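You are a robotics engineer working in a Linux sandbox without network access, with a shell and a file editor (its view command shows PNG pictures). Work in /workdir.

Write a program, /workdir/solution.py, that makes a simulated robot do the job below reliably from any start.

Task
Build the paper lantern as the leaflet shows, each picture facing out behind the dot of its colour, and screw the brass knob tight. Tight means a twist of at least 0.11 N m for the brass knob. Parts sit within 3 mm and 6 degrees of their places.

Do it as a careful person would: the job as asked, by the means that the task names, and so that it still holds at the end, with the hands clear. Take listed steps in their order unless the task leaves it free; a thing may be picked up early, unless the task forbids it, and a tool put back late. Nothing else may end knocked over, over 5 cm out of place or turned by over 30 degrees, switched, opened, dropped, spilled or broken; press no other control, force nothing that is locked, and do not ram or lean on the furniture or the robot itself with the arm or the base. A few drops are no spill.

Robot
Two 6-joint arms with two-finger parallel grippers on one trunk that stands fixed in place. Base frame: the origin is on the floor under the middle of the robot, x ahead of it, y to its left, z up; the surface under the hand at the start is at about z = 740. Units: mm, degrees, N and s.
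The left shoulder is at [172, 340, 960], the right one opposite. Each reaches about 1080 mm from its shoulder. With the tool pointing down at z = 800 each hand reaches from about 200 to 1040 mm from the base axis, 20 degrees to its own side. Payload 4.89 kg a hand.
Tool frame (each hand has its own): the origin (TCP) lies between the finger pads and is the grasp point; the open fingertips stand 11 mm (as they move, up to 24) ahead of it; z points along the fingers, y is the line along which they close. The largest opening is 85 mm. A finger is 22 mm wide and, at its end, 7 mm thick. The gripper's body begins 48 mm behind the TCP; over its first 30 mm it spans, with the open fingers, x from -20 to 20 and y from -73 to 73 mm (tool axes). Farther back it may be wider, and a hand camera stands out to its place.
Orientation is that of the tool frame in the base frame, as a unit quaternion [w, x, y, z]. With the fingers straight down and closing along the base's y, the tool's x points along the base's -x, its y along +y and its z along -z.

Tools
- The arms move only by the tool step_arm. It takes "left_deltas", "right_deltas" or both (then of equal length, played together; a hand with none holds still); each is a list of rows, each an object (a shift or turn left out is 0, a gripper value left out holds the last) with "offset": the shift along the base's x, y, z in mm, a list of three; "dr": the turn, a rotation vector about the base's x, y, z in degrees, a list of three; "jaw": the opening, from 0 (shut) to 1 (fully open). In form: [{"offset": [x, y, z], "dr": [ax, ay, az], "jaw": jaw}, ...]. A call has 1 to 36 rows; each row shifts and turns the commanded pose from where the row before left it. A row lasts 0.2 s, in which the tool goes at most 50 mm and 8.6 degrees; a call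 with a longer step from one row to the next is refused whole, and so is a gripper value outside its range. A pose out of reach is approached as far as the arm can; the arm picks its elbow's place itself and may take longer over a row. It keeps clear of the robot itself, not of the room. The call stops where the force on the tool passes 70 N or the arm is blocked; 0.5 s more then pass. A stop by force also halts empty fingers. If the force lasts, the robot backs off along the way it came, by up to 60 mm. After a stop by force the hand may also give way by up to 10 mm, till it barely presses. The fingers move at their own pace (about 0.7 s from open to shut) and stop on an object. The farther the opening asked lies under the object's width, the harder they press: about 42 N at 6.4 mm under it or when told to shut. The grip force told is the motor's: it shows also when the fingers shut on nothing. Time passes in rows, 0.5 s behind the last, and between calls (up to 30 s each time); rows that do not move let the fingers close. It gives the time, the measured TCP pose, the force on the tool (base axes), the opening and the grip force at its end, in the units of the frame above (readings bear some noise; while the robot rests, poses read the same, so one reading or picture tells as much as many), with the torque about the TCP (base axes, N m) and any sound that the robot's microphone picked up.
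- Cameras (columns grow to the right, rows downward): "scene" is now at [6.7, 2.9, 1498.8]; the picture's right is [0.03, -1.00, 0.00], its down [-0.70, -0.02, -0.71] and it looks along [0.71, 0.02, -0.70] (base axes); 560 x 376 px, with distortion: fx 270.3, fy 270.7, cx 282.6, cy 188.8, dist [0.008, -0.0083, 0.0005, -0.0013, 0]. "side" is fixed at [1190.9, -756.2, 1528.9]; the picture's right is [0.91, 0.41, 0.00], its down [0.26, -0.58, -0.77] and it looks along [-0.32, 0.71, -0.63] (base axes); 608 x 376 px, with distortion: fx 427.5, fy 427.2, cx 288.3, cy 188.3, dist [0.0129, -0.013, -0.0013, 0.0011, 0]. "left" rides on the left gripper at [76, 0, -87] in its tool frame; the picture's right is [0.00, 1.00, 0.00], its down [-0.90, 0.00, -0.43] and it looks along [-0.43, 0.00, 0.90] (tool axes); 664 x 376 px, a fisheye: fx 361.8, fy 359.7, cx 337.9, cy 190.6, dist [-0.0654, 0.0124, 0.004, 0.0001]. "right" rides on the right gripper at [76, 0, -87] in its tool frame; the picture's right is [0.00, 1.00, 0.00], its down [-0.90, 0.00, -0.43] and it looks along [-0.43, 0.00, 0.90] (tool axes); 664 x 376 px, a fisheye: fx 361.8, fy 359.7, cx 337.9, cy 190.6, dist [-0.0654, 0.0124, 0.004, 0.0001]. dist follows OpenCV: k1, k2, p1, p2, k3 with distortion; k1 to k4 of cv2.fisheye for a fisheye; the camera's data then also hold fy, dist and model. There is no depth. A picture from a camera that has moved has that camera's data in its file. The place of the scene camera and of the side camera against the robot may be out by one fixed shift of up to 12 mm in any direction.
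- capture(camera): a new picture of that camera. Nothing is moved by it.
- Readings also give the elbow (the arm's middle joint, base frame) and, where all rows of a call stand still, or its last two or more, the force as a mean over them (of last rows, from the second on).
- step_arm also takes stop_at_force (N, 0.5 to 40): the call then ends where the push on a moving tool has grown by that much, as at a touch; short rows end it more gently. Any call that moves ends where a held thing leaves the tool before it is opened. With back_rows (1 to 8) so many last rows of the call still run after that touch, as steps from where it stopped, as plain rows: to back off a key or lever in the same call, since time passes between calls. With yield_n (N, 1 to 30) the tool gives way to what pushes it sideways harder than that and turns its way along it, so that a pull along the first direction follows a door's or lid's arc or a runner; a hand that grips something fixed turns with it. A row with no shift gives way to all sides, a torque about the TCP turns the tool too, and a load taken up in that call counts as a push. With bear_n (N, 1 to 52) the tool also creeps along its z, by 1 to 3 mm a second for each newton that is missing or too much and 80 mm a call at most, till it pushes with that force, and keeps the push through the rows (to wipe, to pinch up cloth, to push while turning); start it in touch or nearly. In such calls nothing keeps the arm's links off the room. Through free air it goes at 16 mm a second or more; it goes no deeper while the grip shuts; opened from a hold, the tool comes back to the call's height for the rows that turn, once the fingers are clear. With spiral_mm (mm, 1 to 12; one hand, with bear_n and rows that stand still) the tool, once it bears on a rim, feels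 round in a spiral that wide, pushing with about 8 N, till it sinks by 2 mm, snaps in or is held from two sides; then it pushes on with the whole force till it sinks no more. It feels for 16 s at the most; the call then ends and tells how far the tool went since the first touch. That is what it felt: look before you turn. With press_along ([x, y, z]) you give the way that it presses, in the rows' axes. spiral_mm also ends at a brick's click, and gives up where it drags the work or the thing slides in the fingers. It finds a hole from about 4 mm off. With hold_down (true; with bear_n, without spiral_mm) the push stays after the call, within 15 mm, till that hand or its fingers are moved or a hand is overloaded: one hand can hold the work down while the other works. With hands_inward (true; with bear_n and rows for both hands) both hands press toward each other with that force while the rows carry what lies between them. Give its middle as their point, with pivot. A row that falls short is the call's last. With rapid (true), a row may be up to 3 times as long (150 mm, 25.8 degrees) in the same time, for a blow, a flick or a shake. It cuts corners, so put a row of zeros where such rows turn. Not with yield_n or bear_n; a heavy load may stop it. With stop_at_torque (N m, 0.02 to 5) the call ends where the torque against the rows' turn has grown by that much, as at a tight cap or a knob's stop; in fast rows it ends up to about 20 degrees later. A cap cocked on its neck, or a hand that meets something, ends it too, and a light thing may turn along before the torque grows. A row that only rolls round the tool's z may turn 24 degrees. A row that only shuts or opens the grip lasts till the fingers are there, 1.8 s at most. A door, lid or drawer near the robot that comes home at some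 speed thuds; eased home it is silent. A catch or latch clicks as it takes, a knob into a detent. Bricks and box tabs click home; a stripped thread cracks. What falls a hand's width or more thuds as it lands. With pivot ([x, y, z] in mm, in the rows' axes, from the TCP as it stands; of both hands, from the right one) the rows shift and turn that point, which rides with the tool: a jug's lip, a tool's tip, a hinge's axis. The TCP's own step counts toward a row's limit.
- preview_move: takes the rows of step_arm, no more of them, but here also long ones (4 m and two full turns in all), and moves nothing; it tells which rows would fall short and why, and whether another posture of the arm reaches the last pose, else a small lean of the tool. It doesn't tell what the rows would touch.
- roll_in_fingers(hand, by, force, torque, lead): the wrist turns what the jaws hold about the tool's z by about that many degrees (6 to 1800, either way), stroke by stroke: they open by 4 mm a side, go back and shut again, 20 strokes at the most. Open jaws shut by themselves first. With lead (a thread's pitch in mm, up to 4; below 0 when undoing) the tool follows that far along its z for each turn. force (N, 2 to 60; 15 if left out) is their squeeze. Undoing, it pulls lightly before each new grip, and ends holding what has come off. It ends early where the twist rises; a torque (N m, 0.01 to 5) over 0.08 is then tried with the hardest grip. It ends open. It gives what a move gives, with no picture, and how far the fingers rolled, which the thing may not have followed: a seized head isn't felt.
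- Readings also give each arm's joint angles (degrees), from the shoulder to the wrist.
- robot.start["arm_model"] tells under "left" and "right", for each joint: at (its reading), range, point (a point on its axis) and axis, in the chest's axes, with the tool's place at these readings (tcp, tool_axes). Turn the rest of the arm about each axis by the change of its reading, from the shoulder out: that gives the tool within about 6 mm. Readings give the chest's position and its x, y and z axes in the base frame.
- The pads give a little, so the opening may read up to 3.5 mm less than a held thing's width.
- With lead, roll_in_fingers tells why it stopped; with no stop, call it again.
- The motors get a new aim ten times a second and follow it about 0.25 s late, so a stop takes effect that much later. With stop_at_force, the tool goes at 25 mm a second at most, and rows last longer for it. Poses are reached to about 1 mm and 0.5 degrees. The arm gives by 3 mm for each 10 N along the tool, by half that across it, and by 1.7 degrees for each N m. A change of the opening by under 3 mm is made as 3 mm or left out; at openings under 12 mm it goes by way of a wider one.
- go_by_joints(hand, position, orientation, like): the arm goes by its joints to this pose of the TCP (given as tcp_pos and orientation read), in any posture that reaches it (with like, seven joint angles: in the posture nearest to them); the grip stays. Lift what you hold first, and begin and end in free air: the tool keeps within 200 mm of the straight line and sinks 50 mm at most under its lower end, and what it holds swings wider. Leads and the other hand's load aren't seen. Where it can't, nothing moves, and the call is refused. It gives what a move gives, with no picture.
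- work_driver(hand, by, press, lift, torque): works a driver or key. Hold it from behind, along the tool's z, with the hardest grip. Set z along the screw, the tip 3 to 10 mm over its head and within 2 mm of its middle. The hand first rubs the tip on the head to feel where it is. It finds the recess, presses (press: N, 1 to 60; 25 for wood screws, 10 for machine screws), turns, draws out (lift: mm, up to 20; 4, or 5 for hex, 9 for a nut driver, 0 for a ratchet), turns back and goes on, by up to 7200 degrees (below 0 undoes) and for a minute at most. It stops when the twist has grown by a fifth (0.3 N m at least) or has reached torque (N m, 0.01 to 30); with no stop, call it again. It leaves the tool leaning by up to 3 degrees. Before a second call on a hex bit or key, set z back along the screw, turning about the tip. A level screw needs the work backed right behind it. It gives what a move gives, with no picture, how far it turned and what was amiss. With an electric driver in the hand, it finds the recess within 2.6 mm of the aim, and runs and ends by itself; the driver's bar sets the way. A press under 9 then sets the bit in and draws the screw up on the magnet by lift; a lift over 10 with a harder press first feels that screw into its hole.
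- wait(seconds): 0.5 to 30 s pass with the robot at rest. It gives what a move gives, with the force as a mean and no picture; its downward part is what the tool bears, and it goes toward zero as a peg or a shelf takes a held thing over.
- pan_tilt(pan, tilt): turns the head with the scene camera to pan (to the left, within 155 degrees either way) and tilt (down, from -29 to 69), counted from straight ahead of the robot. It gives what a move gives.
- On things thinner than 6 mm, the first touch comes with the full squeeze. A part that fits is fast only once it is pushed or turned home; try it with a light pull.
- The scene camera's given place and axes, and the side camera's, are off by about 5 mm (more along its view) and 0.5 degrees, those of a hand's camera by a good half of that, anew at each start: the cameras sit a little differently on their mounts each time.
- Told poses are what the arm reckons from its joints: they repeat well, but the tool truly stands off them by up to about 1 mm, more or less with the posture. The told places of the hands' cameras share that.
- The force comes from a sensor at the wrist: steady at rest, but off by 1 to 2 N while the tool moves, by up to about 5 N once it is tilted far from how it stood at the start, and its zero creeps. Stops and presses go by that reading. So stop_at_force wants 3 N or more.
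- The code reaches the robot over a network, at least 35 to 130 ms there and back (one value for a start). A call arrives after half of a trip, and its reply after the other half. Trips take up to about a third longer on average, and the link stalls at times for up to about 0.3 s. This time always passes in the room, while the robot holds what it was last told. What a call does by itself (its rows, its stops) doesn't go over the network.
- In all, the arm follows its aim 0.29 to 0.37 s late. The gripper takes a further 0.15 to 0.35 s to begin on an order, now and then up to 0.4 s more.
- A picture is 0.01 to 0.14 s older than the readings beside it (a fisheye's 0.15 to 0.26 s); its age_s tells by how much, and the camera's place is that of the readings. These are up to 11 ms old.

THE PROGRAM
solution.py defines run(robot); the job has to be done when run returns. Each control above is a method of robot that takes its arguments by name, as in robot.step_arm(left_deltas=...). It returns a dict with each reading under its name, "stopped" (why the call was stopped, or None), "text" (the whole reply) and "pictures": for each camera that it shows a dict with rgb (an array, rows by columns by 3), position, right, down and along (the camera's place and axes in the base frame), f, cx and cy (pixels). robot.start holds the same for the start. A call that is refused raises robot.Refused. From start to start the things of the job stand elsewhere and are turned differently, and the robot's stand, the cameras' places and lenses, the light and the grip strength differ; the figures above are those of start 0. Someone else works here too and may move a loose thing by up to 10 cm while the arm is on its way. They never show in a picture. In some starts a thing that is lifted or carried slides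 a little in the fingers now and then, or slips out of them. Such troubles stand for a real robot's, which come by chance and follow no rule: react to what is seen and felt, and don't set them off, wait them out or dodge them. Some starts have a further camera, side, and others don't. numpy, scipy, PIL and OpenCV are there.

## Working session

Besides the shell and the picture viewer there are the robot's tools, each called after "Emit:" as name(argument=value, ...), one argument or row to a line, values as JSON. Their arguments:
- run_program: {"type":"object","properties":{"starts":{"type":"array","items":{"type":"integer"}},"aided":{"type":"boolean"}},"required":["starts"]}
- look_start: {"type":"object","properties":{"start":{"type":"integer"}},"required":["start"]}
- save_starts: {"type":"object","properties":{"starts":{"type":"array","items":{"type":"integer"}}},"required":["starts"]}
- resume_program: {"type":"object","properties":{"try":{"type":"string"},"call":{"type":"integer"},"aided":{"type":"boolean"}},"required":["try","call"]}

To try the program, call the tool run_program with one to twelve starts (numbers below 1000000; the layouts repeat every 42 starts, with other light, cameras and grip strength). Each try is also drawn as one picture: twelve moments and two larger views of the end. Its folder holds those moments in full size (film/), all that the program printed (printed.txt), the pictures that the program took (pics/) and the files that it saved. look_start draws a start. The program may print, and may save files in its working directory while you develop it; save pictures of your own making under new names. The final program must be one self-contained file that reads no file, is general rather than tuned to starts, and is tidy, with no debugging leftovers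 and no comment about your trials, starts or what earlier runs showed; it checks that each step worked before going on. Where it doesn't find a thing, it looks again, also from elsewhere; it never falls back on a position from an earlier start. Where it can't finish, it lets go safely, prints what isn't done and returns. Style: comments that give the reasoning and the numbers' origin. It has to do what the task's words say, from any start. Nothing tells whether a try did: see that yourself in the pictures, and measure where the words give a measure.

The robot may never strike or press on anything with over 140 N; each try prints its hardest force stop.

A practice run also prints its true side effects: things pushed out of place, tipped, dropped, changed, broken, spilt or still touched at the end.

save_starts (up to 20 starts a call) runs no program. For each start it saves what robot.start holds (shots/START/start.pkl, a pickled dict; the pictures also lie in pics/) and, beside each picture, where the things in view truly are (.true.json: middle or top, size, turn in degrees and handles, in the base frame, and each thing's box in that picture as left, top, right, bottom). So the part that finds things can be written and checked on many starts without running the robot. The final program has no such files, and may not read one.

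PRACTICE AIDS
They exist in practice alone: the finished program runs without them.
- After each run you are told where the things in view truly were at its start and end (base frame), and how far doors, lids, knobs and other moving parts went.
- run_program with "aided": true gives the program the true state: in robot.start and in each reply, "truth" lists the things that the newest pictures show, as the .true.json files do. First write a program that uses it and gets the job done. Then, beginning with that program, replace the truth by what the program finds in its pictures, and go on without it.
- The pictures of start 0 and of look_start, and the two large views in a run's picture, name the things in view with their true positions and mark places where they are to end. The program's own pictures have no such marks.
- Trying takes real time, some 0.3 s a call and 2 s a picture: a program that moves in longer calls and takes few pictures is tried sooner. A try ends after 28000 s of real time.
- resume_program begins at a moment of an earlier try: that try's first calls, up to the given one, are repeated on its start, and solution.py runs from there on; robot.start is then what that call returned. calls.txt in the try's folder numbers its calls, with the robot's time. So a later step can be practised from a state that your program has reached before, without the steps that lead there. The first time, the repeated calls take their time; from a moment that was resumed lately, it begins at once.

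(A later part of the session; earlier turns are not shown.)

```bash
cd /workdir/dev/src; wc -l *; cat 10_geometry.py 20_arm.py
```

```text
   81 10_geometry.py
  189 20_arm.py
  311 30_vision.py
  184 40_shapes.py
  208 50_bench.py
  153 60_grips.py
  205 70_survey.py
  111 75_watch.py
  129 80_moves.py
   67 85_knob.py
   48 89_job.py
 1686 total
import collections
import functools
import itertools

import cv2
import numpy as np
from scipy import ndimage, optimize
from scipy.spatial.transform import Rotation

# ----------------------------------------------------------------------------
# Poses: 4 x 4 matrices in the base frame, mm and degrees
# ----------------------------------------------------------------------------

UP = np.array([0.0, 0.0, 1.0])


def shift(x=0.0, y=0.0, z=0.0):
    T = np.eye(4)
    T[:3, 3] = x, y, z
    return T


def turn(x=0.0, y=0.0, z=0.0):
    """The turn with this rotation vector."""
    T = np.eye(4)
    T[:3, :3] = Rotation.from_rotvec([x, y, z], degrees=True).as_matrix()
    return T


def inv(T):
    return np.linalg.inv(T)


def apply(T, points):
    return np.asarray(points, float) @ T[:3, :3].T + T[:3, 3]


def unit(v):
    return v / (np.linalg.norm(v, axis=-1, keepdims=True) + 1e-12)


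def rotvec(T):
    return Rotation.from_matrix(T[:3, :3]).as_rotvec(degrees=True)


def yaw_of(T):
    return np.degrees(np.arctan2(T[1, 0], T[0, 0]))


def tilt_of(T):
    return np.degrees(np.arccos(np.clip(T[2, 2], -1, 1)))


def standing(x, y, z, yaw=0.0):
    return shift(x, y, z) @ turn(z=yaw)


def fingers_down(heading=0.0, lean=0.0):
    """Tool turn with the camera behind the fingers as seen along the heading.

    A positive lean swings the fingertips forward along the heading; the line
    along which the fingers close stays level."""
    return turn(z=heading) @ turn(y=180.0 - lean)


def between(A, B, share):
    """The pose that lies this share of the straight way from A to B."""
    T = turn(*(share * rotvec(B @ inv(A)))) @ A
    T[:3, 3] = A[:3, 3] + share * (B[:3, 3] - A[:3, 3])
    return T


def apart(A, B):
    """Distance and angle between two poses."""
    return np.linalg.norm(B[:3, 3] - A[:3, 3]), np.linalg.norm(rotvec(B @ inv(A)))


class Trouble(Exception):
    """A step did not go as planned; the text says what was seen or felt."""


# ----------------------------------------------------------------------------
# The arms: kinematics, clearance and paths
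# ----------------------------------------------------------------------------

TABLE = 740.0
# Link sizes and joint ranges as in robot.start["arm_model"], without its fixed third joint.
UPPER_ARM, FOREARM, SIDE_STEP, WRIST, TOOL = 425.0, 392.0, 134.0, 100.0, 242.0
# The ranges are cut by 5 degrees, and the elbow keeps a bend so that the arm stays in control.
JOINT_LOW = np.array([-165.0, -90.0, 10.0, -61.0, 25.0, -170.0])
JOINT_HIGH = np.array([165.0, 107.0, 159.0, 268.0, 155.0, 170.0])
MARGIN = 25.0  # kept free round a travelling arm, which cuts its corners
NEAREST = SIDE_STEP + 50  # nearer to the first axis, the arm would swing wildly
CAMERA_MOUNT = shift(76, 0, -87) @ turn(y=-25.5) @ turn(z=90)


def fingertip(gap):
    """How far the tips stand ahead of the TCP: they swing on 57 mm links, 24 shut and 11 open."""
    return 24.0 - 57.0 + np.sqrt(57.0 ** 2 - (gap / 2 - 6.0) ** 2)


def hand_balls(gap):
    """Balls (x, y, z, radius) in the tool frame that cover the gripper and its camera."""
    tip, half = fingertip(gap), gap / 2
    balls = [(0, 0, z, 42) for z in (-105, -145, -185, -225, -265)]
    balls += [(82, 0, -100, 28), (50, 0, -115, 24)]
    for s in (1, -1):
        balls += [(x, s * (half + 3.5), tip - back, 3.6) for x in (-7.5, 0, 7.5) for back in (3.6, 12, 21)]
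        balls += [(0, s * (half + 10), tip - 35, 13), (0, s * (half + 18), tip - 52, 16),
                  (0, s * 52, -66, 22), (0, s * 20, -68, 22)]
    return np.array(balls, float)


def box_balls(half, middle=(0, 0, 0)):
    """Balls that fill a box, to stand for a thing in the hand."""
    radius = min(min(half), 12.0)
    axes = [np.linspace(radius - h, h - radius, int((h - radius) // 10) + 1 + (h > radius)) for h in half]
    return np.array([(*np.add(p, middle), radius) for p in itertools.product(*axes)])


class Arm:
    """Closed-form kinematics in the elbow-up posture in which the robot starts."""

    def __init__(self, name):
        self.name = name
        self.side = 1 if name == "left" else -1
        self.foot = np.array([60.0, 420.0 * self.side, 960.0])

    def axes(self, swing):
        azimuth = -self.side * swing
        out = np.stack([np.cos(azimuth), np.sin(azimuth), 0 * azimuth], -1)
        return out, -self.side * np.cross(UP, out)

    def forward(self, joints):
        """Tool poses and balls that cover the links, for rows of joint angles."""
        q = np.radians(np.atleast_2d(joints))
        out, inward = self.axes(q[:, 0])
        a, b, c, d, e = (v[:, None] for v in (q[:, 1], q[:, 1] + q[:, 2], q[:, 1] + q[:, 2] - q[:, 3],
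                                              q[:, 4], q[:, 5]))
        elbow = self.foot + 7 * inward + UPPER_ARM * (out * np.sin(a) + UP * np.cos(a))
        wrist = elbow + FOREARM * (out * np.sin(b) + UP * np.cos(b))
        ahead = out * np.cos(c) - UP * np.sin(c)
        z = inward * np.cos(d) + self.side * np.cross(ahead, inward) * np.sin(d)
        x = -ahead * np.cos(e) + self.side * np.cross(z, ahead) * np.sin(e)
        knuckle = wrist + (SIDE_STEP - 7) * inward
        T = np.tile(np.eye(4), (len(q), 1, 1))
        T[:, :3] = np.stack([x, np.cross(z, x), z, knuckle + WRIST * ahead + TOOL * z], -1)
        links = [(self.foot + 138 * inward, elbow + 131 * inward, 80, 12), (elbow, wrist, 45, 15),
                 (elbow + 20 * inward, elbow + 140 * inward, 62, 4), (wrist - 20 * inward, knuckle, 45, 5),
                 (knuckle - 10 * ahead, knuckle + WRIST * ahead, 42, 4)]
        balls = [np.c_[p + s * (r - p), np.full(len(q), radius)]
                 for p, r, radius, count in links for s in np.linspace(0, 1, count)]
        return T, np.stack(balls, 1)

    def hub(self, T):
        """The wrist's last joint as seen from the arm's foot, and its distance from the first axis."""
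        hub = T[..., :3, 3] - TOOL * T[..., :3, 2] - self.foot
        return hub, np.hypot(hub[..., 0], hub[..., 1])

    def joints(self, T, slack=0.0):
        """Joint angles for a tool pose, or None where it is out of reach or range."""
        z, (hub, radius) = T[:3, 2], self.hub(T)
        if radius < NEAREST:
            return None
        swing = -self.side * np.arctan2(hub[1], hub[0]) - np.arcsin(SIDE_STEP / radius)
        out, inward = self.axes(swing)
        ahead = unit(self.side * np.cross(inward, z))
        wrist = hub - WRIST * ahead
        r, h = wrist @ out, wrist[2]
        cos_elbow = (r * r + h * h - UPPER_ARM ** 2 - FOREARM ** 2) / (2 * UPPER_ARM * FOREARM)
        if abs(cos_elbow) >= 1:
            return None
        elbow = np.arccos(cos_elbow)
        shoulder = np.arctan2(r, h) - np.arctan2(FOREARM * np.sin(elbow), UPPER_ARM + FOREARM * cos_elbow)
        pitch = np.arctan2(-ahead[2], ahead @ out)
        roll = np.arctan2(self.side * np.cross(z, ahead) @ T[:3, 0], -ahead @ T[:3, 0])
        q = np.degrees([swing, shoulder, elbow, shoulder + elbow - pitch, np.arccos(z @ inward), roll])
        return q if np.all((q >= JOINT_LOW - slack) & (q <= JOINT_HIGH + slack)) else None

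    def balls(self, joints, tool_balls):
        T, links = self.forward(joints)
        centres = tool_balls[:, :3] @ T[:, :3, :3].transpose(0, 2, 1) + T[:, None, :3, 3]
        radii = np.broadcast_to(tool_balls[:, 3:], centres.shape[:2] + (1,))
        return np.concatenate([links, np.concatenate([centres, radii], -1)], 1)


class Room:
    """What an arm must keep clear of: solids (pose, half sizes, round or not) and the other arm's balls."""

    def __init__(self, solids, others):
        self.solids = [(inv(T), np.array(half, float), is_round) for T, half, is_round in solids]
        self.others = others

    def clearance(self, balls):
        """The least gap for each set of balls."""
        return self.gaps(balls).min(1)

    def gaps(self, balls):
        centres, radii = balls[..., :3], balls[..., 3]
        squares = ((centres ** 2).sum(-1)[..., None] + (self.others[:, :3] ** 2).sum(-1)
                   - 2 * centres @ self.others[:, :3].T)
        gap = (np.sqrt(np.maximum(squares, 0)) - self.others[:, 3]).min(-1)
        for into, half, is_round in self.solids:
            gap = np.minimum(gap, distance_to_solid(apply(into, centres), half, is_round))
        return gap - radii


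def distance_to_solid(points, half, is_round):
    """From points in its own frame to a box or an upright cylinder; below 0 inside."""
    over = np.abs(points) - half
    if is_round:
        over = np.stack([np.hypot(points[..., 0], points[..., 1]) - half[0], over[..., 2]], -1)
    return np.sqrt((np.maximum(over, 0) ** 2).sum(-1)) + np.minimum(over.max(-1), 0)


def joint_line(a, b, step):
    # The roll moves nothing far from the tool, so it counts for a quarter.
    count = int(np.max(np.abs(b - a) * [1, 1, 1, 0.6, 0.5, 0.25]) / step) + 2
    return np.linspace(a, b, count)


def way_up(arm, T, tool_balls, room):
    """Joint angles along the line straight up from a pose, for as long as that gains room up to the margin."""
    heights = np.arange(0, 81, 10)
    line = list(itertools.takewhile(lambda q: q is not None, (arm.joints(shift(z=z) @ T, 2.0) for z in heights)))
    if not line:
        return []
    gaps = np.minimum(room.clearance(arm.balls(line, tool_balls)), MARGIN)
    return line[:np.argmax(gaps - 0.1 * heights[:len(line)]) + 1]


def find_path(arm, start, goal, tool_balls, room):
    """Joint angles to pass through from start to goal, or None.

    Where an end lies nearer to something than the margin, the gap has to grow
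    from there. A blocked straight way is bent by one or two points, raised
    ones first."""
    ends = room.clearance(arm.balls([start, goal], tool_balls))

    def free(a, b):
        q = joint_line(a, b, 1.2)
        need = MARGIN
        for end, gap in zip((start, goal), ends):
            need = np.minimum(need, gap - 1.5 + 0.8 * np.abs(q - end)[:, :3].max(1))
        return (arm.hub(arm.forward(q)[0])[1].min() >= NEAREST
                and np.all(room.clearance(arm.balls(q, tool_balls)) >= need))

    if free(start, goal):
        return [goal]

    def raised(q, by):
        # Lifting the shoulder raises the hand; the wrist takes the turn back.
        return np.clip(q + [0, -by, 0, -by, 0, 0], JOINT_LOW, JOINT_HIGH)

    rng = np.random.default_rng(0)
    options = []
    for by in (3, 6, 9, 13, 18, 24, 30):
        options += [[raised((start + goal) / 2, by)], [raised(start, by), raised(goal, by)],
                    [raised(start, by)], [raised(goal, by)]]
    for spread in np.linspace(0.3, 1.5, 150):
        options.append([np.clip(raised(start + share * (goal - start), rng.uniform(0, 30))
                                + spread * rng.normal(0, [12, 8, 15, 15, 8, 10]), JOINT_LOW, JOINT_HIGH)
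                        for share in np.sort(rng.uniform(0, 1, rng.integers(1, 3)))])
    for points in options:
        way = [start, *points, goal]
        if all(free(a, b) for a, b in zip(way, way[1:])):
            return way[1:]
    return None
```

```bash
cd /workdir/dev/src; cat 30_vision.py 40_shapes.py
```

```text
# ----------------------------------------------------------------------------
# Vision: shapes are fitted to the edges in the pictures of the hand cameras
# ----------------------------------------------------------------------------

CORNERS = np.array(list(itertools.product((-1, 1), repeat=3)), float)
DIRECTIONS = 8
# Measured colours as log(red / green), log(blue / green) and log(green) against the table's: mean and spread.
MATERIALS = {
    "table": ((0.0, 0.01, -0.05), (0.03, 0.035, 0.3)),
    "slate": ((0.13, 0.22, -0.8), (0.04, 0.05, 0.4)),
    "dark wood": ((0.49, -0.08, -0.7), (0.07, 0.11, 0.45)),
    "holder": ((0.39, -0.14, 0.0), (0.04, 0.06, 0.25)),
    "pale wood": ((0.27, -0.08, 0.35), (0.04, 0.05, 0.25)),
    "white": ((0.18, 0.08, 0.45), (0.04, 0.05, 0.2)),
    "glass": ((0.09, 0.12, 0.22), (0.04, 0.05, 0.2)),
    "brass": ((0.35, -0.85, -0.15), (0.09, 0.28, 0.45)),
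    "other": ((0.2, 0.0, -0.3), (0.3, 0.4, 0.8)),
}


def finger_blocks(gap):
    """Boxes (pose in the tool frame, half sizes) round the pads and the links behind them."""
    tip, half = fingertip(gap), gap / 2
    return [(shift(0, s * (half + out), tip - back), np.array(size)) for s in (1, -1)
            for out, back, size in ((4, 20, (12, 5, 21)), (12, 43, (15, 12, 20)), (20, 58, (20, 19, 13)))]


class View:
    """A fisheye picture with the told poses of camera and tool, and the opening at that time."""

    def __init__(self, picture, hand):
        self.rgb = np.asarray(picture["rgb"], np.float32)
        self.size = np.array(self.rgb.shape[1::-1])
        self.focal = np.array([picture["f"], picture["fy"]])
        self.centre = np.array([picture["cx"], picture["cy"]])
        self.dist = np.array(picture["dist"], float)
        self.told = shift(*picture["position"])
        u, _, vt = np.linalg.svd(np.array([picture["right"], picture["down"], picture["along"]]).T)
        self.told[:3, :3] = u @ vt
        self.hand, self.tool, self.gap, self.correction = hand, hand.told, hand.gap, hand.correction
        self.smooth = cv2.GaussianBlur(self.rgb, (0, 0), 0.7)

    @property
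    def pose(self):
        return self.correction @ self.hand.arm_error @ self.told @ self.hand.camera_error

    @property
    def blocks(self):
        tool = self.correction @ self.hand.arm_error @ self.tool
        return [(tool @ T, half) for T, half in finger_blocks(self.gap)]

    def project(self, points):
        """Pixels of points in the camera's frame."""
        radius = np.hypot(points[..., 0], points[..., 1]) + 1e-9
        angle = np.arctan2(radius, points[..., 2])
        bent = angle * np.polyval([*self.dist[::-1], 1.0], angle ** 2)
        return points[..., :2] * (bent / radius)[..., None] * self.focal + self.centre

    def pixels(self, points):
        return self.project(apply(inv(self.pose), points))

    def rays(self, pixels):
        flat = (np.asarray(pixels, float) - self.centre) / self.focal
        bent = np.linalg.norm(flat, axis=-1, keepdims=True) + 1e-9
        angle = bent
        for _ in range(6):
            angle = bent / np.polyval([*self.dist[::-1], 1.0], angle ** 2)
        return np.concatenate([flat / bent * np.sin(angle), np.cos(angle)], -1) @ self.pose[:3, :3].T

    def on_level(self, pixels, z):
        rays, eye = self.rays(pixels), self.pose[:3, 3]
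        return eye + rays * (z - eye[2]) / np.minimum(rays[..., 2:], -0.05)

    def inside(self, pixels, margin=4):
        return np.all((pixels >= margin) & (pixels <= self.size - 1 - margin), -1)

    def shows(self, points, blocks=()):
        """Which points lie in the picture with no finger or block in front of them."""
        points = np.atleast_2d(points)
        result = self.inside(self.pixels(points))
        result[result] = ~hidden(points[result], self.pose[:3, 3], [*self.blocks, *blocks])
        return result

    def tints(self):
        """Colours against the green table's, which takes out the light and the camera's colour cast."""
        greenness = self.smooth[..., 1] - self.smooth[..., ::2].max(2)
        table = np.median(self.smooth[greenness >= min(5.0, np.percentile(greenness, 95))], 0)
        red, green, blue = np.log((self.smooth + 6) / (table + 6)).transpose(2, 0, 1)
        return np.stack([red - green, blue - green, green], -1)

    def materials(self):
        """How likely each pixel is to show each material."""
        odds = np.array([np.exp(-0.5 * (((self.tints - np.float32(mean)) / np.float32(spread)) ** 2).sum(2))
                         / np.prod(spread, dtype=np.float32) for mean, spread in MATERIALS.values()])
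        return dict(zip(MATERIALS, (odds / (odds.sum(0) + 1e-9)).astype(np.float16)))

    def shares(self, points, materials):
        """How likely each point is to show one of the materials."""
        u, v = np.clip(self.pixels(points) + 0.5, 0, self.size - 1).astype(int).T
        return sum(self.materials[name][v, u].astype(float) for name in materials)

    def edge_maps(self):
        """For each direction, how clearly (0 to 1) an edge with that normal passes near each pixel."""
        level = cv2.blur(self.rgb.mean(2), (5, 5))[..., None] + 30.0
        gx, gy = (cv2.Sobel(self.smooth, cv2.CV_32F, *order) / (8 * level) for order in ((1, 0), (0, 1)))
        a, b = (gx * gx - gy * gy).sum(2), 2 * (gx * gy).sum(2)
        strength = np.hypot(a, b) + 1e-9
        clear = strength / (strength + 0.05 ** 2)
        maps = []
        for angle in np.arange(DIRECTIONS) * 2 * np.pi / DIRECTIONS:
            match = np.maximum(a * np.cos(angle) + b * np.sin(angle), 0) / strength
            maps.append(cv2.GaussianBlur(clear * match ** 2, (0, 0), 1.0))
        return np.array(maps, np.float16)

    def find_edges(self, pixels, normals, reach):
        """For each pixel, the offset along its normal to the best edge near it, and how clear that is."""
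        steps = np.arange(-reach - 1.0, reach + 1.01, 0.5)
        along = normals[:, ::-1] * [1, -1]
        line = pixels[:, None] + steps[:, None] * normals[:, None]
        profile = np.mean([sample(self.smooth, line + k * along[:, None]) for k in (-1.2, 0, 1.2)], 0)
        slope = np.linalg.norm(profile[:, 2:] - profile[:, :-2], axis=-1)
        left, middle, right = slope[:, :-2], slope[:, 1:-1], slope[:, 2:]
        contrast = middle / (profile[:, 2:-2].mean(-1) + 30.0)
        clear = contrast ** 2 / (contrast ** 2 + 0.04 ** 2) * ((middle >= left) & (middle > right))
        offsets = steps[2:-2] + 0.25 * (right - left) / np.maximum(2 * middle - left - right, 1e-6)
        best = np.argmax(clear * np.exp(-0.5 * (steps[2:-2] / reach) ** 2), 1)[:, None]
        clear = np.take_along_axis(clear, best, 1)[:, 0]
        return np.where(clear > 0, np.take_along_axis(offsets, best, 1)[:, 0], 0.0), clear


def sample(image, pixels):
    pixels = np.asarray(pixels, np.float32)
    return cv2.remap(image, pixels[..., 0], pixels[..., 1], cv2.INTER_CUBIC, borderMode=cv2.BORDER_REPLICATE)


def hidden(points, eye, blocks):
    """Which points have one of the boxes between them and the eye."""
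    result, rays = np.zeros(len(points), bool), unit(points - eye)
    for T, half in blocks:
        # Only rays that pass through the ball round a box can meet it.
        middle = T[:3, 3] - eye
        near = np.flatnonzero((rays @ middle) ** 2 > middle @ middle - half @ half)
        if len(near):
            start = (points[near] - T[:3, 3]) @ T[:3, :3]
            way = (eye - points[near]) @ T[:3, :3] + 1e-9
            a, b = (-half - start) / way, (half - start) / way
            result[near] |= np.maximum(np.minimum(a, b).max(1), 0) < np.minimum(np.maximum(a, b).min(1), 1)
    return result


class Shape:
    """Short pieces of edge, each with the normals of the faces that meet in it, and boxes that hide them."""

    def __init__(self, spacing=3.0):
        self.spacing = spacing
        self.pieces = np.zeros((0, 4, 3))  # middle, span, two normals
        self.sharp = np.zeros(0, bool)
        self.blocks = []

    def line(self, a, b, first, second, sharp=True):
        a, b = np.array(a, float), np.array(b, float)
        count = max(1, round(np.linalg.norm(b - a) / self.spacing))
        pieces = [(a + (k + 0.5) / count * (b - a), (b - a) / count, first, second) for k in range(count)]
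        self.pieces = np.concatenate([self.pieces, np.array(pieces, float)])
        self.sharp = np.append(self.sharp, [sharp] * count)
        return self

    def mark(self, corners, normal=UP):
        """A closed outline on a flat face."""
        for a, b in zip(corners, np.roll(corners, 1, 0)):
            self.line(a, b, normal, normal)
        return self

    def box(self, half_x, half_y, low, high, x=0.0, y=0.0):
        middle, half = np.array([x, y, (low + high) / 2]), np.array([half_x, half_y, (high - low) / 2])
        for along, first, second in (np.roll(np.eye(3), k, 0) for k in range(3)):
            for s, t in itertools.product((1, -1), repeat=2):
                edge = middle + (s * first + t * second) * half
                self.line(edge - along * half, edge + along * half, s * first, t * second)
        return self.block(half_x, half_y, low, high, x, y)

    def block(self, half_x, half_y, low, high, x=0.0, y=0.0):
        # A little smaller than the thing, so that it does not hide the edges on its own surface.
        self.blocks.append((shift(x, y, (low + high) / 2), np.array([half_x, half_y, (high - low) / 2]) - 0.15))
        return self

    def lathe(self, profile, sectors=40):
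        """A turned body; the profile (radius, height) runs from the bottom round the outside to the top."""
        profile = np.array(profile, float)
        normals = unit(np.diff(profile, axis=0)[:, ::-1] * [1, -1])
        step = 2 * np.pi / sectors

        def swung(pair, angle):
            return pair[0] * np.cos(angle), pair[0] * np.sin(angle), pair[1]

        for angle in np.arange(sectors) * step:
            for a, b, normal in zip(profile, profile[1:], normals):
                if abs(normal[0]) > 0.1:
                    self.line(swung(a, angle), swung(b, angle), swung(normal, angle - step / 2),
                              swung(normal, angle + step / 2), sharp=False)
            for a, below, above in zip(profile[1:], normals, normals[1:]):
                self.line(swung(a, angle - step / 2), swung(a, angle + step / 2), swung(below, angle),
                          swung(above, angle), sharp=below @ above < 0.5)
        return self

    def add(self, other, T):
        pieces = other.pieces @ T[:3, :3].T
        pieces[:, 0] += T[:3, 3]
        self.pieces = np.concatenate([self.pieces, pieces])
        self.sharp = np.append(self.sharp, other.sharp)
        self.blocks += [(T @ B, half) for B, half in other.blocks]
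        return self

    def outline(self, view, into_camera, blocks=()):
        """The pieces that a view shows: points in the shape's frame, pixels, normals and lengths in the picture."""
        eye = inv(into_camera)[:3, 3]
        front = np.einsum("nkj,nj->nk", self.pieces[:, 2:], eye - self.pieces[:, 0]) > 0
        pieces = self.pieces[(front[:, 0] != front[:, 1]) | (front[:, 0] & self.sharp)]
        from_world = inv(view.pose @ into_camera)
        blocks = self.blocks + [(from_world @ T, half) for T, half in [*view.blocks, *blocks]]
        pixels = view.project(apply(into_camera, pieces[:, 0]))
        keep = view.inside(pixels) & ~hidden(pieces[:, 0], eye, blocks)
        pieces, pixels = pieces[keep], pixels[keep]
        span = view.project(apply(into_camera, pieces[:, 0] + pieces[:, 1])) - pixels
        return pieces[:, 0], pixels, unit(span[:, ::-1] * [1, -1]), np.linalg.norm(span, axis=1)


def rectangle(half_x, half_y, z, x=0.0, y=0.0):
    return [(x + s * half_x, y + t * half_y, z) for s, t in ((1, 1), (-1, 1), (-1, -1), (1, -1))]


def circle(radius, z, x=0.0, y=0.0, count=16):
    # The corners lie a little outside, so that the middles of the sides lie on the circle.
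    radius /= np.cos(np.pi / count)
    return [(x + radius * np.cos(a), y + radius * np.sin(a), z) for a in np.arange(count) * 2 * np.pi / count]


def sweep(shape, views, poses, reach, blocks=(), axes=((1, 0, 0), (0, 1, 0))):
    """Shift each pose by up to reach along the axes; gives the one that lies best on edges, and its score."""
    nearest = min(np.linalg.norm(view.pose[:3, 3] - poses[0][:3, 3]) / view.focal[0] for view in views)
    steps = np.linspace(-reach, reach, 2 * int(reach / (2 * nearest)) + 3)  # about two pixels apart
    grid = np.array(list(itertools.product(steps, repeat=len(axes))), np.float32)
    best = poses[0], 0.0
    for T in poses:
        total, weight = np.zeros(len(grid)), 30.0
        for view in views:
            points, pixels, normals, lengths = shape.outline(view, inv(view.pose) @ T, blocks)
            chosen = np.random.default_rng(0).permutation(len(points))[:120]
            if len(chosen) < 8:
                continue
            points, pixels, normals, lengths = apply(T, points[chosen]), pixels[chosen], normals[chosen], lengths[chosen]
            slopes = np.array([view.pixels(points + axis) - pixels for axis in axes], np.float32)
            u, v = (np.clip(pixels[:, k].astype(np.float32) + 0.5 + grid @ slopes[..., k], 0, view.size[k] - 1)
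                    .astype(np.int32) for k in (0, 1))
            direction = np.round(np.arctan2(normals[:, 1], normals[:, 0]) * DIRECTIONS / np.pi).astype(int)
            total += view.edge_maps[direction % DIRECTIONS, v, u].astype(np.float32) @ lengths
            weight += lengths.sum()
        total *= 1 - 0.15 * (grid ** 2).sum(1) / reach ** 2  # of two fits that are as good, the nearer wins
        if total.max() / weight > best[1]:
            best = shift(*grid[total.argmax()] @ np.array(axes)) @ T, total.max() / weight
    return best


def adjust(shape, views, place, spreads, blocks=(), reaches=(3.0, 2.0, 1.5, 1.5)):
    """Find the values for which place(values, view), the shape's pose in the camera's frame, lies on edges.

    spreads says how far each value may be expected to lie from zero. Also gives
    their support: the share of the visible outline that has an edge on it."""
    spreads = np.array(spreads, float)
    values, free = np.zeros(len(spreads)), np.flatnonzero(spreads)
    for reach in reaches:
        rows = [np.zeros((0, len(free) + 4))]
        for view in views:
            points, pixels, normals, lengths = shape.outline(view, place(values, view), blocks)
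            if len(points):
                slopes = [((view.project(apply(place(values + 0.05 * np.eye(len(values))[k], view), points))
                            - pixels) * normals).sum(1) / 0.05 for k in free]
                # An edge is good to 0.45 pixels, and closer than 200 mm the shapes' own errors show.
                # Such errors run along whole edges: a long outline tells no more than 20 single points.
                slack = max(1.0, 200 / np.median(np.linalg.norm(apply(place(values, view), points), axis=1)))
                offsets, clear = view.find_edges(pixels, normals, reach * slack)
                worth = 20 * lengths / (lengths.sum() + 200) / 0.45 ** 2
                rows.append(np.column_stack([*np.divide([*slopes, offsets], slack), clear, lengths, worth]))
        rows = np.concatenate(rows)
        slopes, (offsets, clear, lengths, worth) = rows[:, :-4], rows[:, -4:].T
        change = np.zeros(len(free))
        for scale in np.linspace(0.5 * reach, 0.5, 5):
            weights = clear * worth / (1 + ((offsets - slopes @ change) / scale) ** 2)
            change = np.linalg.solve(slopes.T * weights @ slopes + np.diag(spreads[free] ** -2),
                                     slopes.T * weights @ offsets - values[free] / spreads[free] ** 2)
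        values[free] += change
    on_edge = clear * (np.abs(offsets - slopes @ change) < 1.0)
    return values, on_edge @ lengths / (lengths.sum() + 10.0)


def small_move(values):
    return shift(*values[:3]) @ turn(*values[3:6])


def refine(shape, views, T, spreads, blocks=(), about=None, **options):
    """Fit a pose, shifting and turning it in its own frame or in the frame `about`; gives pose and support."""
    about = T if about is None else about
    rest = inv(about) @ T
    values, support = adjust(shape, views, lambda values, view: inv(view.pose) @ about @ small_move(values) @ rest,
                             spreads, blocks, **options)
    return about @ small_move(values) @ rest, support


# ----------------------------------------------------------------------------
# The kit. Sizes are measured in close pictures; each origin is the middle of the thing's underside.
# ----------------------------------------------------------------------------

PITCH = 48.0  # from the lantern's axis to the middle of a side
BASE_TOP = 17.5
SOCKET_DEPTH = 10.5
DOT = (58.6, 0.0, BASE_TOP + 0.5)
QUARTERS = [turn(z=a) for a in (0, 90, 180, 270)]
SOCKETS = [T @ shift(-PITCH, -PITCH, 7) for T in QUARTERS]  # in the base's frame; grooves face the next posts
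POST_SLOTS = [shift(0, y, 7) for y in (-75, -25, 25, 75)]  # in the holder's frame
PANEL_SLOTS = [shift(x, 0, 6) for x in (-54, 54)]
BOARD = shift(0, -21.5, 135) @ turn(x=-30)  # the middle of the leaflet's face on its stand
# A knob on its side rests on collar and bulb, its tip 13 degrees down along x.
KNOB_LYING = shift(z=11.2) @ turn(y=103) @ turn(z=180) @ shift(z=-16.5)


class Kind:
    """What is known of a kind of thing.

    solids (pose, half sizes, round or not) cover it. patches (height over the
    table, materials, distance to the outline) tell how it looks from above when
    it rests there in the pose `rest`; that look repeats after `period` degrees."""

    def __init__(self, name, shape, solids, patches=(), period=90, rest=np.eye(4)):
        self.name, self.shape, self.solids = name, shape, solids
        self.patches, self.period, self.rest = patches, period, rest
        self.radius = max(np.abs(apply(T, CORNERS * half)[:, :2]).max() for T, half, _ in solids)


def cuboid(half_x, half_y, low, high, x=0.0, y=0.0, is_round=False):
    return shift(x, y, (low + high) / 2), np.array([half_x, half_y, (high - low) / 2]), is_round


def cylinder(radius, low, high):
    return cuboid(radius, radius, low, high, is_round=True)


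def oblong(half_x, half_y):
    return lambda x, y: np.maximum(abs(x) - half_x, abs(y) - half_y)


def repeated(shape, turns=QUARTERS):
    return functools.reduce(lambda whole, T: whole.add(shape, T), turns, Shape())


def base_kind():
    shape = repeated(Shape().mark(rectangle(6, 6, BASE_TOP, PITCH, PITCH)).mark(circle(5.55, DOT[2], DOT[0])))
    shape.box(66, 66, 2, BASE_TOP).lathe([(0, BASE_TOP), (23.3, BASE_TOP), (23.3, 25.5), (19.7, 25.5), (19.7, 25)])
    return Kind("base", shape, [cuboid(66, 66, 0, BASE_TOP), cylinder(23.3, 0, 25.5)],
                [(BASE_TOP, ["slate"], oblong(66, 66))])


def leaflet_kind():
    shape = Shape(8.0).add(Shape(8.0).box(210, 1.5, -150, 150, y=1.5), BOARD)
    solids = [(BOARD @ shift(y=1.5), np.array([210, 2, 150]), False), cuboid(168, 97, 0, 6), cuboid(125, 55, 0, 110, y=42),
              cuboid(125, 30, 0, 230, y=52)]
    # Only the board's lower edge lies in the same place on the table from wherever it is seen.
    edge = (5, ["white"], lambda x, y: np.where(y < -66, np.maximum(abs(x) - 210, -96 - y), np.inf))
    return Kind("leaflet", shape, solids, [edge], 360)


def post_kind(grooves=QUARTERS[:2]):
    """Its grooves face along its x and y; tenons stand out at both ends."""
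    groove = Shape().mark([(9, 2.7, 11), (9, 2.7, 121), (9, -2.7, 121), (9, -2.7, 11)], (1, 0, 0))
    return Kind("post", repeated(groove, grooves).box(8.9, 8.9, 11, 121),
                [cuboid(9, 9, 0, 121), cuboid(4.5, 4.5, 121, 130)], period=360)


def panel_kind():
    """Its picture faces along its -y."""
    window = Shape().mark([(36.3, 2.1, 12), (36.3, 2.1, 96), (-36.3, 2.1, 96), (-36.3, 2.1, 12)], (0, 1, 0))
    shape = repeated(window, QUARTERS[::2]).box(42.5, 2.1, 0, 107.6)
    return Kind("panel", shape, [cuboid(42.5, 2.1, 0, 108)], period=360)


def frame_kind():
    side = Shape().mark(rectangle(5, 5, 10.5, PITCH, PITCH)).block(11, 60, 0, 10.5, 49)
    for x, s in ((60, 1), (38, -1)):
        side.line((x, -x, 10.5), (x, x, 10.5), UP, (s, 0, 0)).line((x, -x, 0), (x, x, 0), -UP, (s, 0, 0))
    return Kind("frame", repeated(side), [(T @ shift(49, 0, 5.5), np.array([11, 60, 5.5]), False) for T in QUARTERS],
                [(10.5, ["dark wood"], lambda x, y: abs(np.maximum(abs(x), abs(y)) - 49) - 11)])


def lid_kind():
    slots = Shape()
    for x in (22, 28, 34):
        slots.mark(rectangle(1.15, 14, 12, x))
    shape = repeated(slots).box(42, 42, 7.3, 12).box(13, 13, 12, 25).lathe([(2.9, 25), (2.9, 34), (0, 34)], 12)
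    return Kind("lid", shape, [cuboid(42, 42, 0, 12), cuboid(13, 13, 12, 25), cylinder(3, 25, 35)],
                [(12, ["pale wood"], oblong(42, 42))])


def knob_kind(rest, period):
    shape = repeated(Shape().block(8.7, 8.7, 0, 12).block(5.5, 5.5, 18, 26), [np.eye(4), turn(z=45)])
    shape.add(Shape(2.0).lathe([(0, 0), (12.4, 0), (12.4, 12), (4.5, 12), (4.8, 14), (8.6, 18), (10.2, 21),
                                (9.3, 24), (7.7, 27), (4, 30), (0, 33)], 28), np.eye(4))
    return Kind("knob", shape, [cylinder(12.4, 0, 12), cylinder(10, 12, 33)],
                [(12, ["brass"], lambda x, y: np.hypot(x, y) - 13)], period, rest)


BASE, LEAFLET, POST, PANEL, FRAME, LID = (make() for make in (base_kind, leaflet_kind, post_kind, panel_kind,
                                                              frame_kind, lid_kind))
PLAIN_POST = post_kind(grooves=())  # stands for a post until its grooves have been seen
KNOB, LYING_KNOB = knob_kind(np.eye(4), 0), knob_kind(KNOB_LYING, 360)
CANDLE = Kind("candle", Shape().lathe([(0, 0), (19.1, 0), (19.1, 31), (18.8, 31.7), (18.1, 32), (0, 32)])
              .block(13, 13, 0, 32),
              [cylinder(19, 0, 32), cylinder(4, 32, 50)], [(32, ["white"], lambda x, y: np.hypot(x, y) - 19)], 0)
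CHIMNEY = Kind("chimney", Shape().lathe([(24.2, 0), (27.5, 0), (27.5, 66), (24.2, 66), (24.2, 65)]),
               [cylinder(27.5, 0, 66)], [(66, ["glass", "white"], lambda x, y: abs(np.hypot(x, y) - 25.8) - 2.5)], 0)
POST_HOLDER = Kind("post holder", Shape().box(22.3, 101, 0, 15.2), [cuboid(22.3, 101, 0, 15.2)],
                   [(15, ["holder", "pale wood", "dark wood"], oblong(22, 101)),
                    (110, ["dark wood"], lambda x, y: np.maximum(abs(x), abs(abs(abs(y) - 50) - 25)) - 9)], 180)
PANEL_HOLDER = Kind("panel holder", Shape().box(109, 24.2, 0, 25.5), [cuboid(109, 24.2, 0, 25.5)],
                    [(25.5, ["holder", "pale wood"], oblong(109, 24))], 180)
# For each holder: the parts that it takes, its slots and their depth.
HOLDERS = {POST_HOLDER: (POST, POST_SLOTS, 8.2), PANEL_HOLDER: (PANEL, PANEL_SLOTS, 19.5)}


def filled(holder, parts):
    """The kind of a holder with these parts (kind, pose in the holder's frame) standing in it."""
    shape = Shape().add(holder.shape, np.eye(4))
    for kind, T in parts:
        shape.add(kind.shape, T)
    return Kind(holder.name, shape, holder.solids, holder.patches, holder.period)


# ----------------------------------------------------------------------------
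# Finding things on the table
# ----------------------------------------------------------------------------

CELL = 3.0
TABLE_AREA = (200, 1350, -700, 700)  # what the hands can reach, and the leaflet behind it


def likely_places(kind, views, blocks, area, count):
    """The places where the pictures, laid out on the table, best match the kind's patches of colour."""
    x, y = np.meshgrid(np.arange(*area[:2], CELL), np.arange(*area[2:], CELL), indexing="ij")
    plans = []
    for z, materials, _ in kind.patches:
        points = np.stack([x.ravel(), y.ravel(), np.full(x.size, TABLE + z)], -1)
        total, number = np.zeros(x.size), np.full(x.size, 0.15)
        for view in views:
            seen = view.shows(points, blocks)
            total[seen] += view.shares(points[seen], materials)
            number[seen] += 1
        plans.append((total / number).reshape(x.shape).astype(np.float32))
    cells = int(1.42 * kind.radius / CELL) + 6
    across = CELL * (np.mgrid[-cells:cells + 1, -cells:cells + 1].transpose(1, 2, 0) @ np.eye(2, 3))
    yaws = np.arange(0, kind.period, 4.0) if kind.radius > 35 else [0.0]
    scores = np.zeros((len(yaws), *x.shape), np.float32)
    for k, yaw in enumerate(yaws):
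        for plan, (_, _, distance) in zip(plans, kind.patches):
            gap = distance(*apply(turn(z=-yaw), across).transpose(2, 0, 1)[:2])
            inside, around = gap < 0, (gap > 4) & (gap < 14)
            scores[k] += cv2.filter2D(plan, -1, inside / inside.sum() - around / around.sum()) / len(plans)
    best, places = scores.max(0), []
    for _ in range(count):
        i, j = np.unravel_index(best.argmax(), best.shape)
        places.append((standing(x[i, j], y[i, j], TABLE, yaws[scores[:, i, j].argmax()]), best[i, j]))
        best[np.hypot(x - x[i, j], y - y[i, j]) < max(0.5 * kind.radius, 20)] = -1
    return places


def settle(kind, views, T, reach, turns, blocks):
    """From a rough place on the table (before the kind's rest pose) to the fitted pose and its support."""
    views = [view for view in views if view.inside(view.pixels(T[:3, 3]), -150)]
    if not views:
        return T @ kind.rest, 0.0
    pose, _ = sweep(kind.shape, views, [T @ turn(z=a) @ kind.rest for a in turns], reach, blocks)
    return refine(kind.shape, views, pose, [3, 3, 0, 0, 0, 3 * (kind.period > 0)], blocks, pose @ inv(kind.rest))


def find(kind, views, blocks=(), area=TABLE_AREA):
    """The pose at which colours and edges speak most for a thing of this kind, and how much (0 to 1)."""
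    turns = [0] if not kind.period else range(0, 360, 15) if kind.radius < 35 else (-3, -1.5, 0, 1.5, 3)
    places = likely_places(kind, views, blocks, area, 5)
    best = places[0][0], 0.0
    for T, colour in places:
        if colour > max(best[1], 0.08):
            pose, support = settle(kind, views, T, 6 + 0.12 * kind.radius, turns, blocks)
            best = max(best, (pose, colour * support), key=lambda option: option[1])
    return best
```

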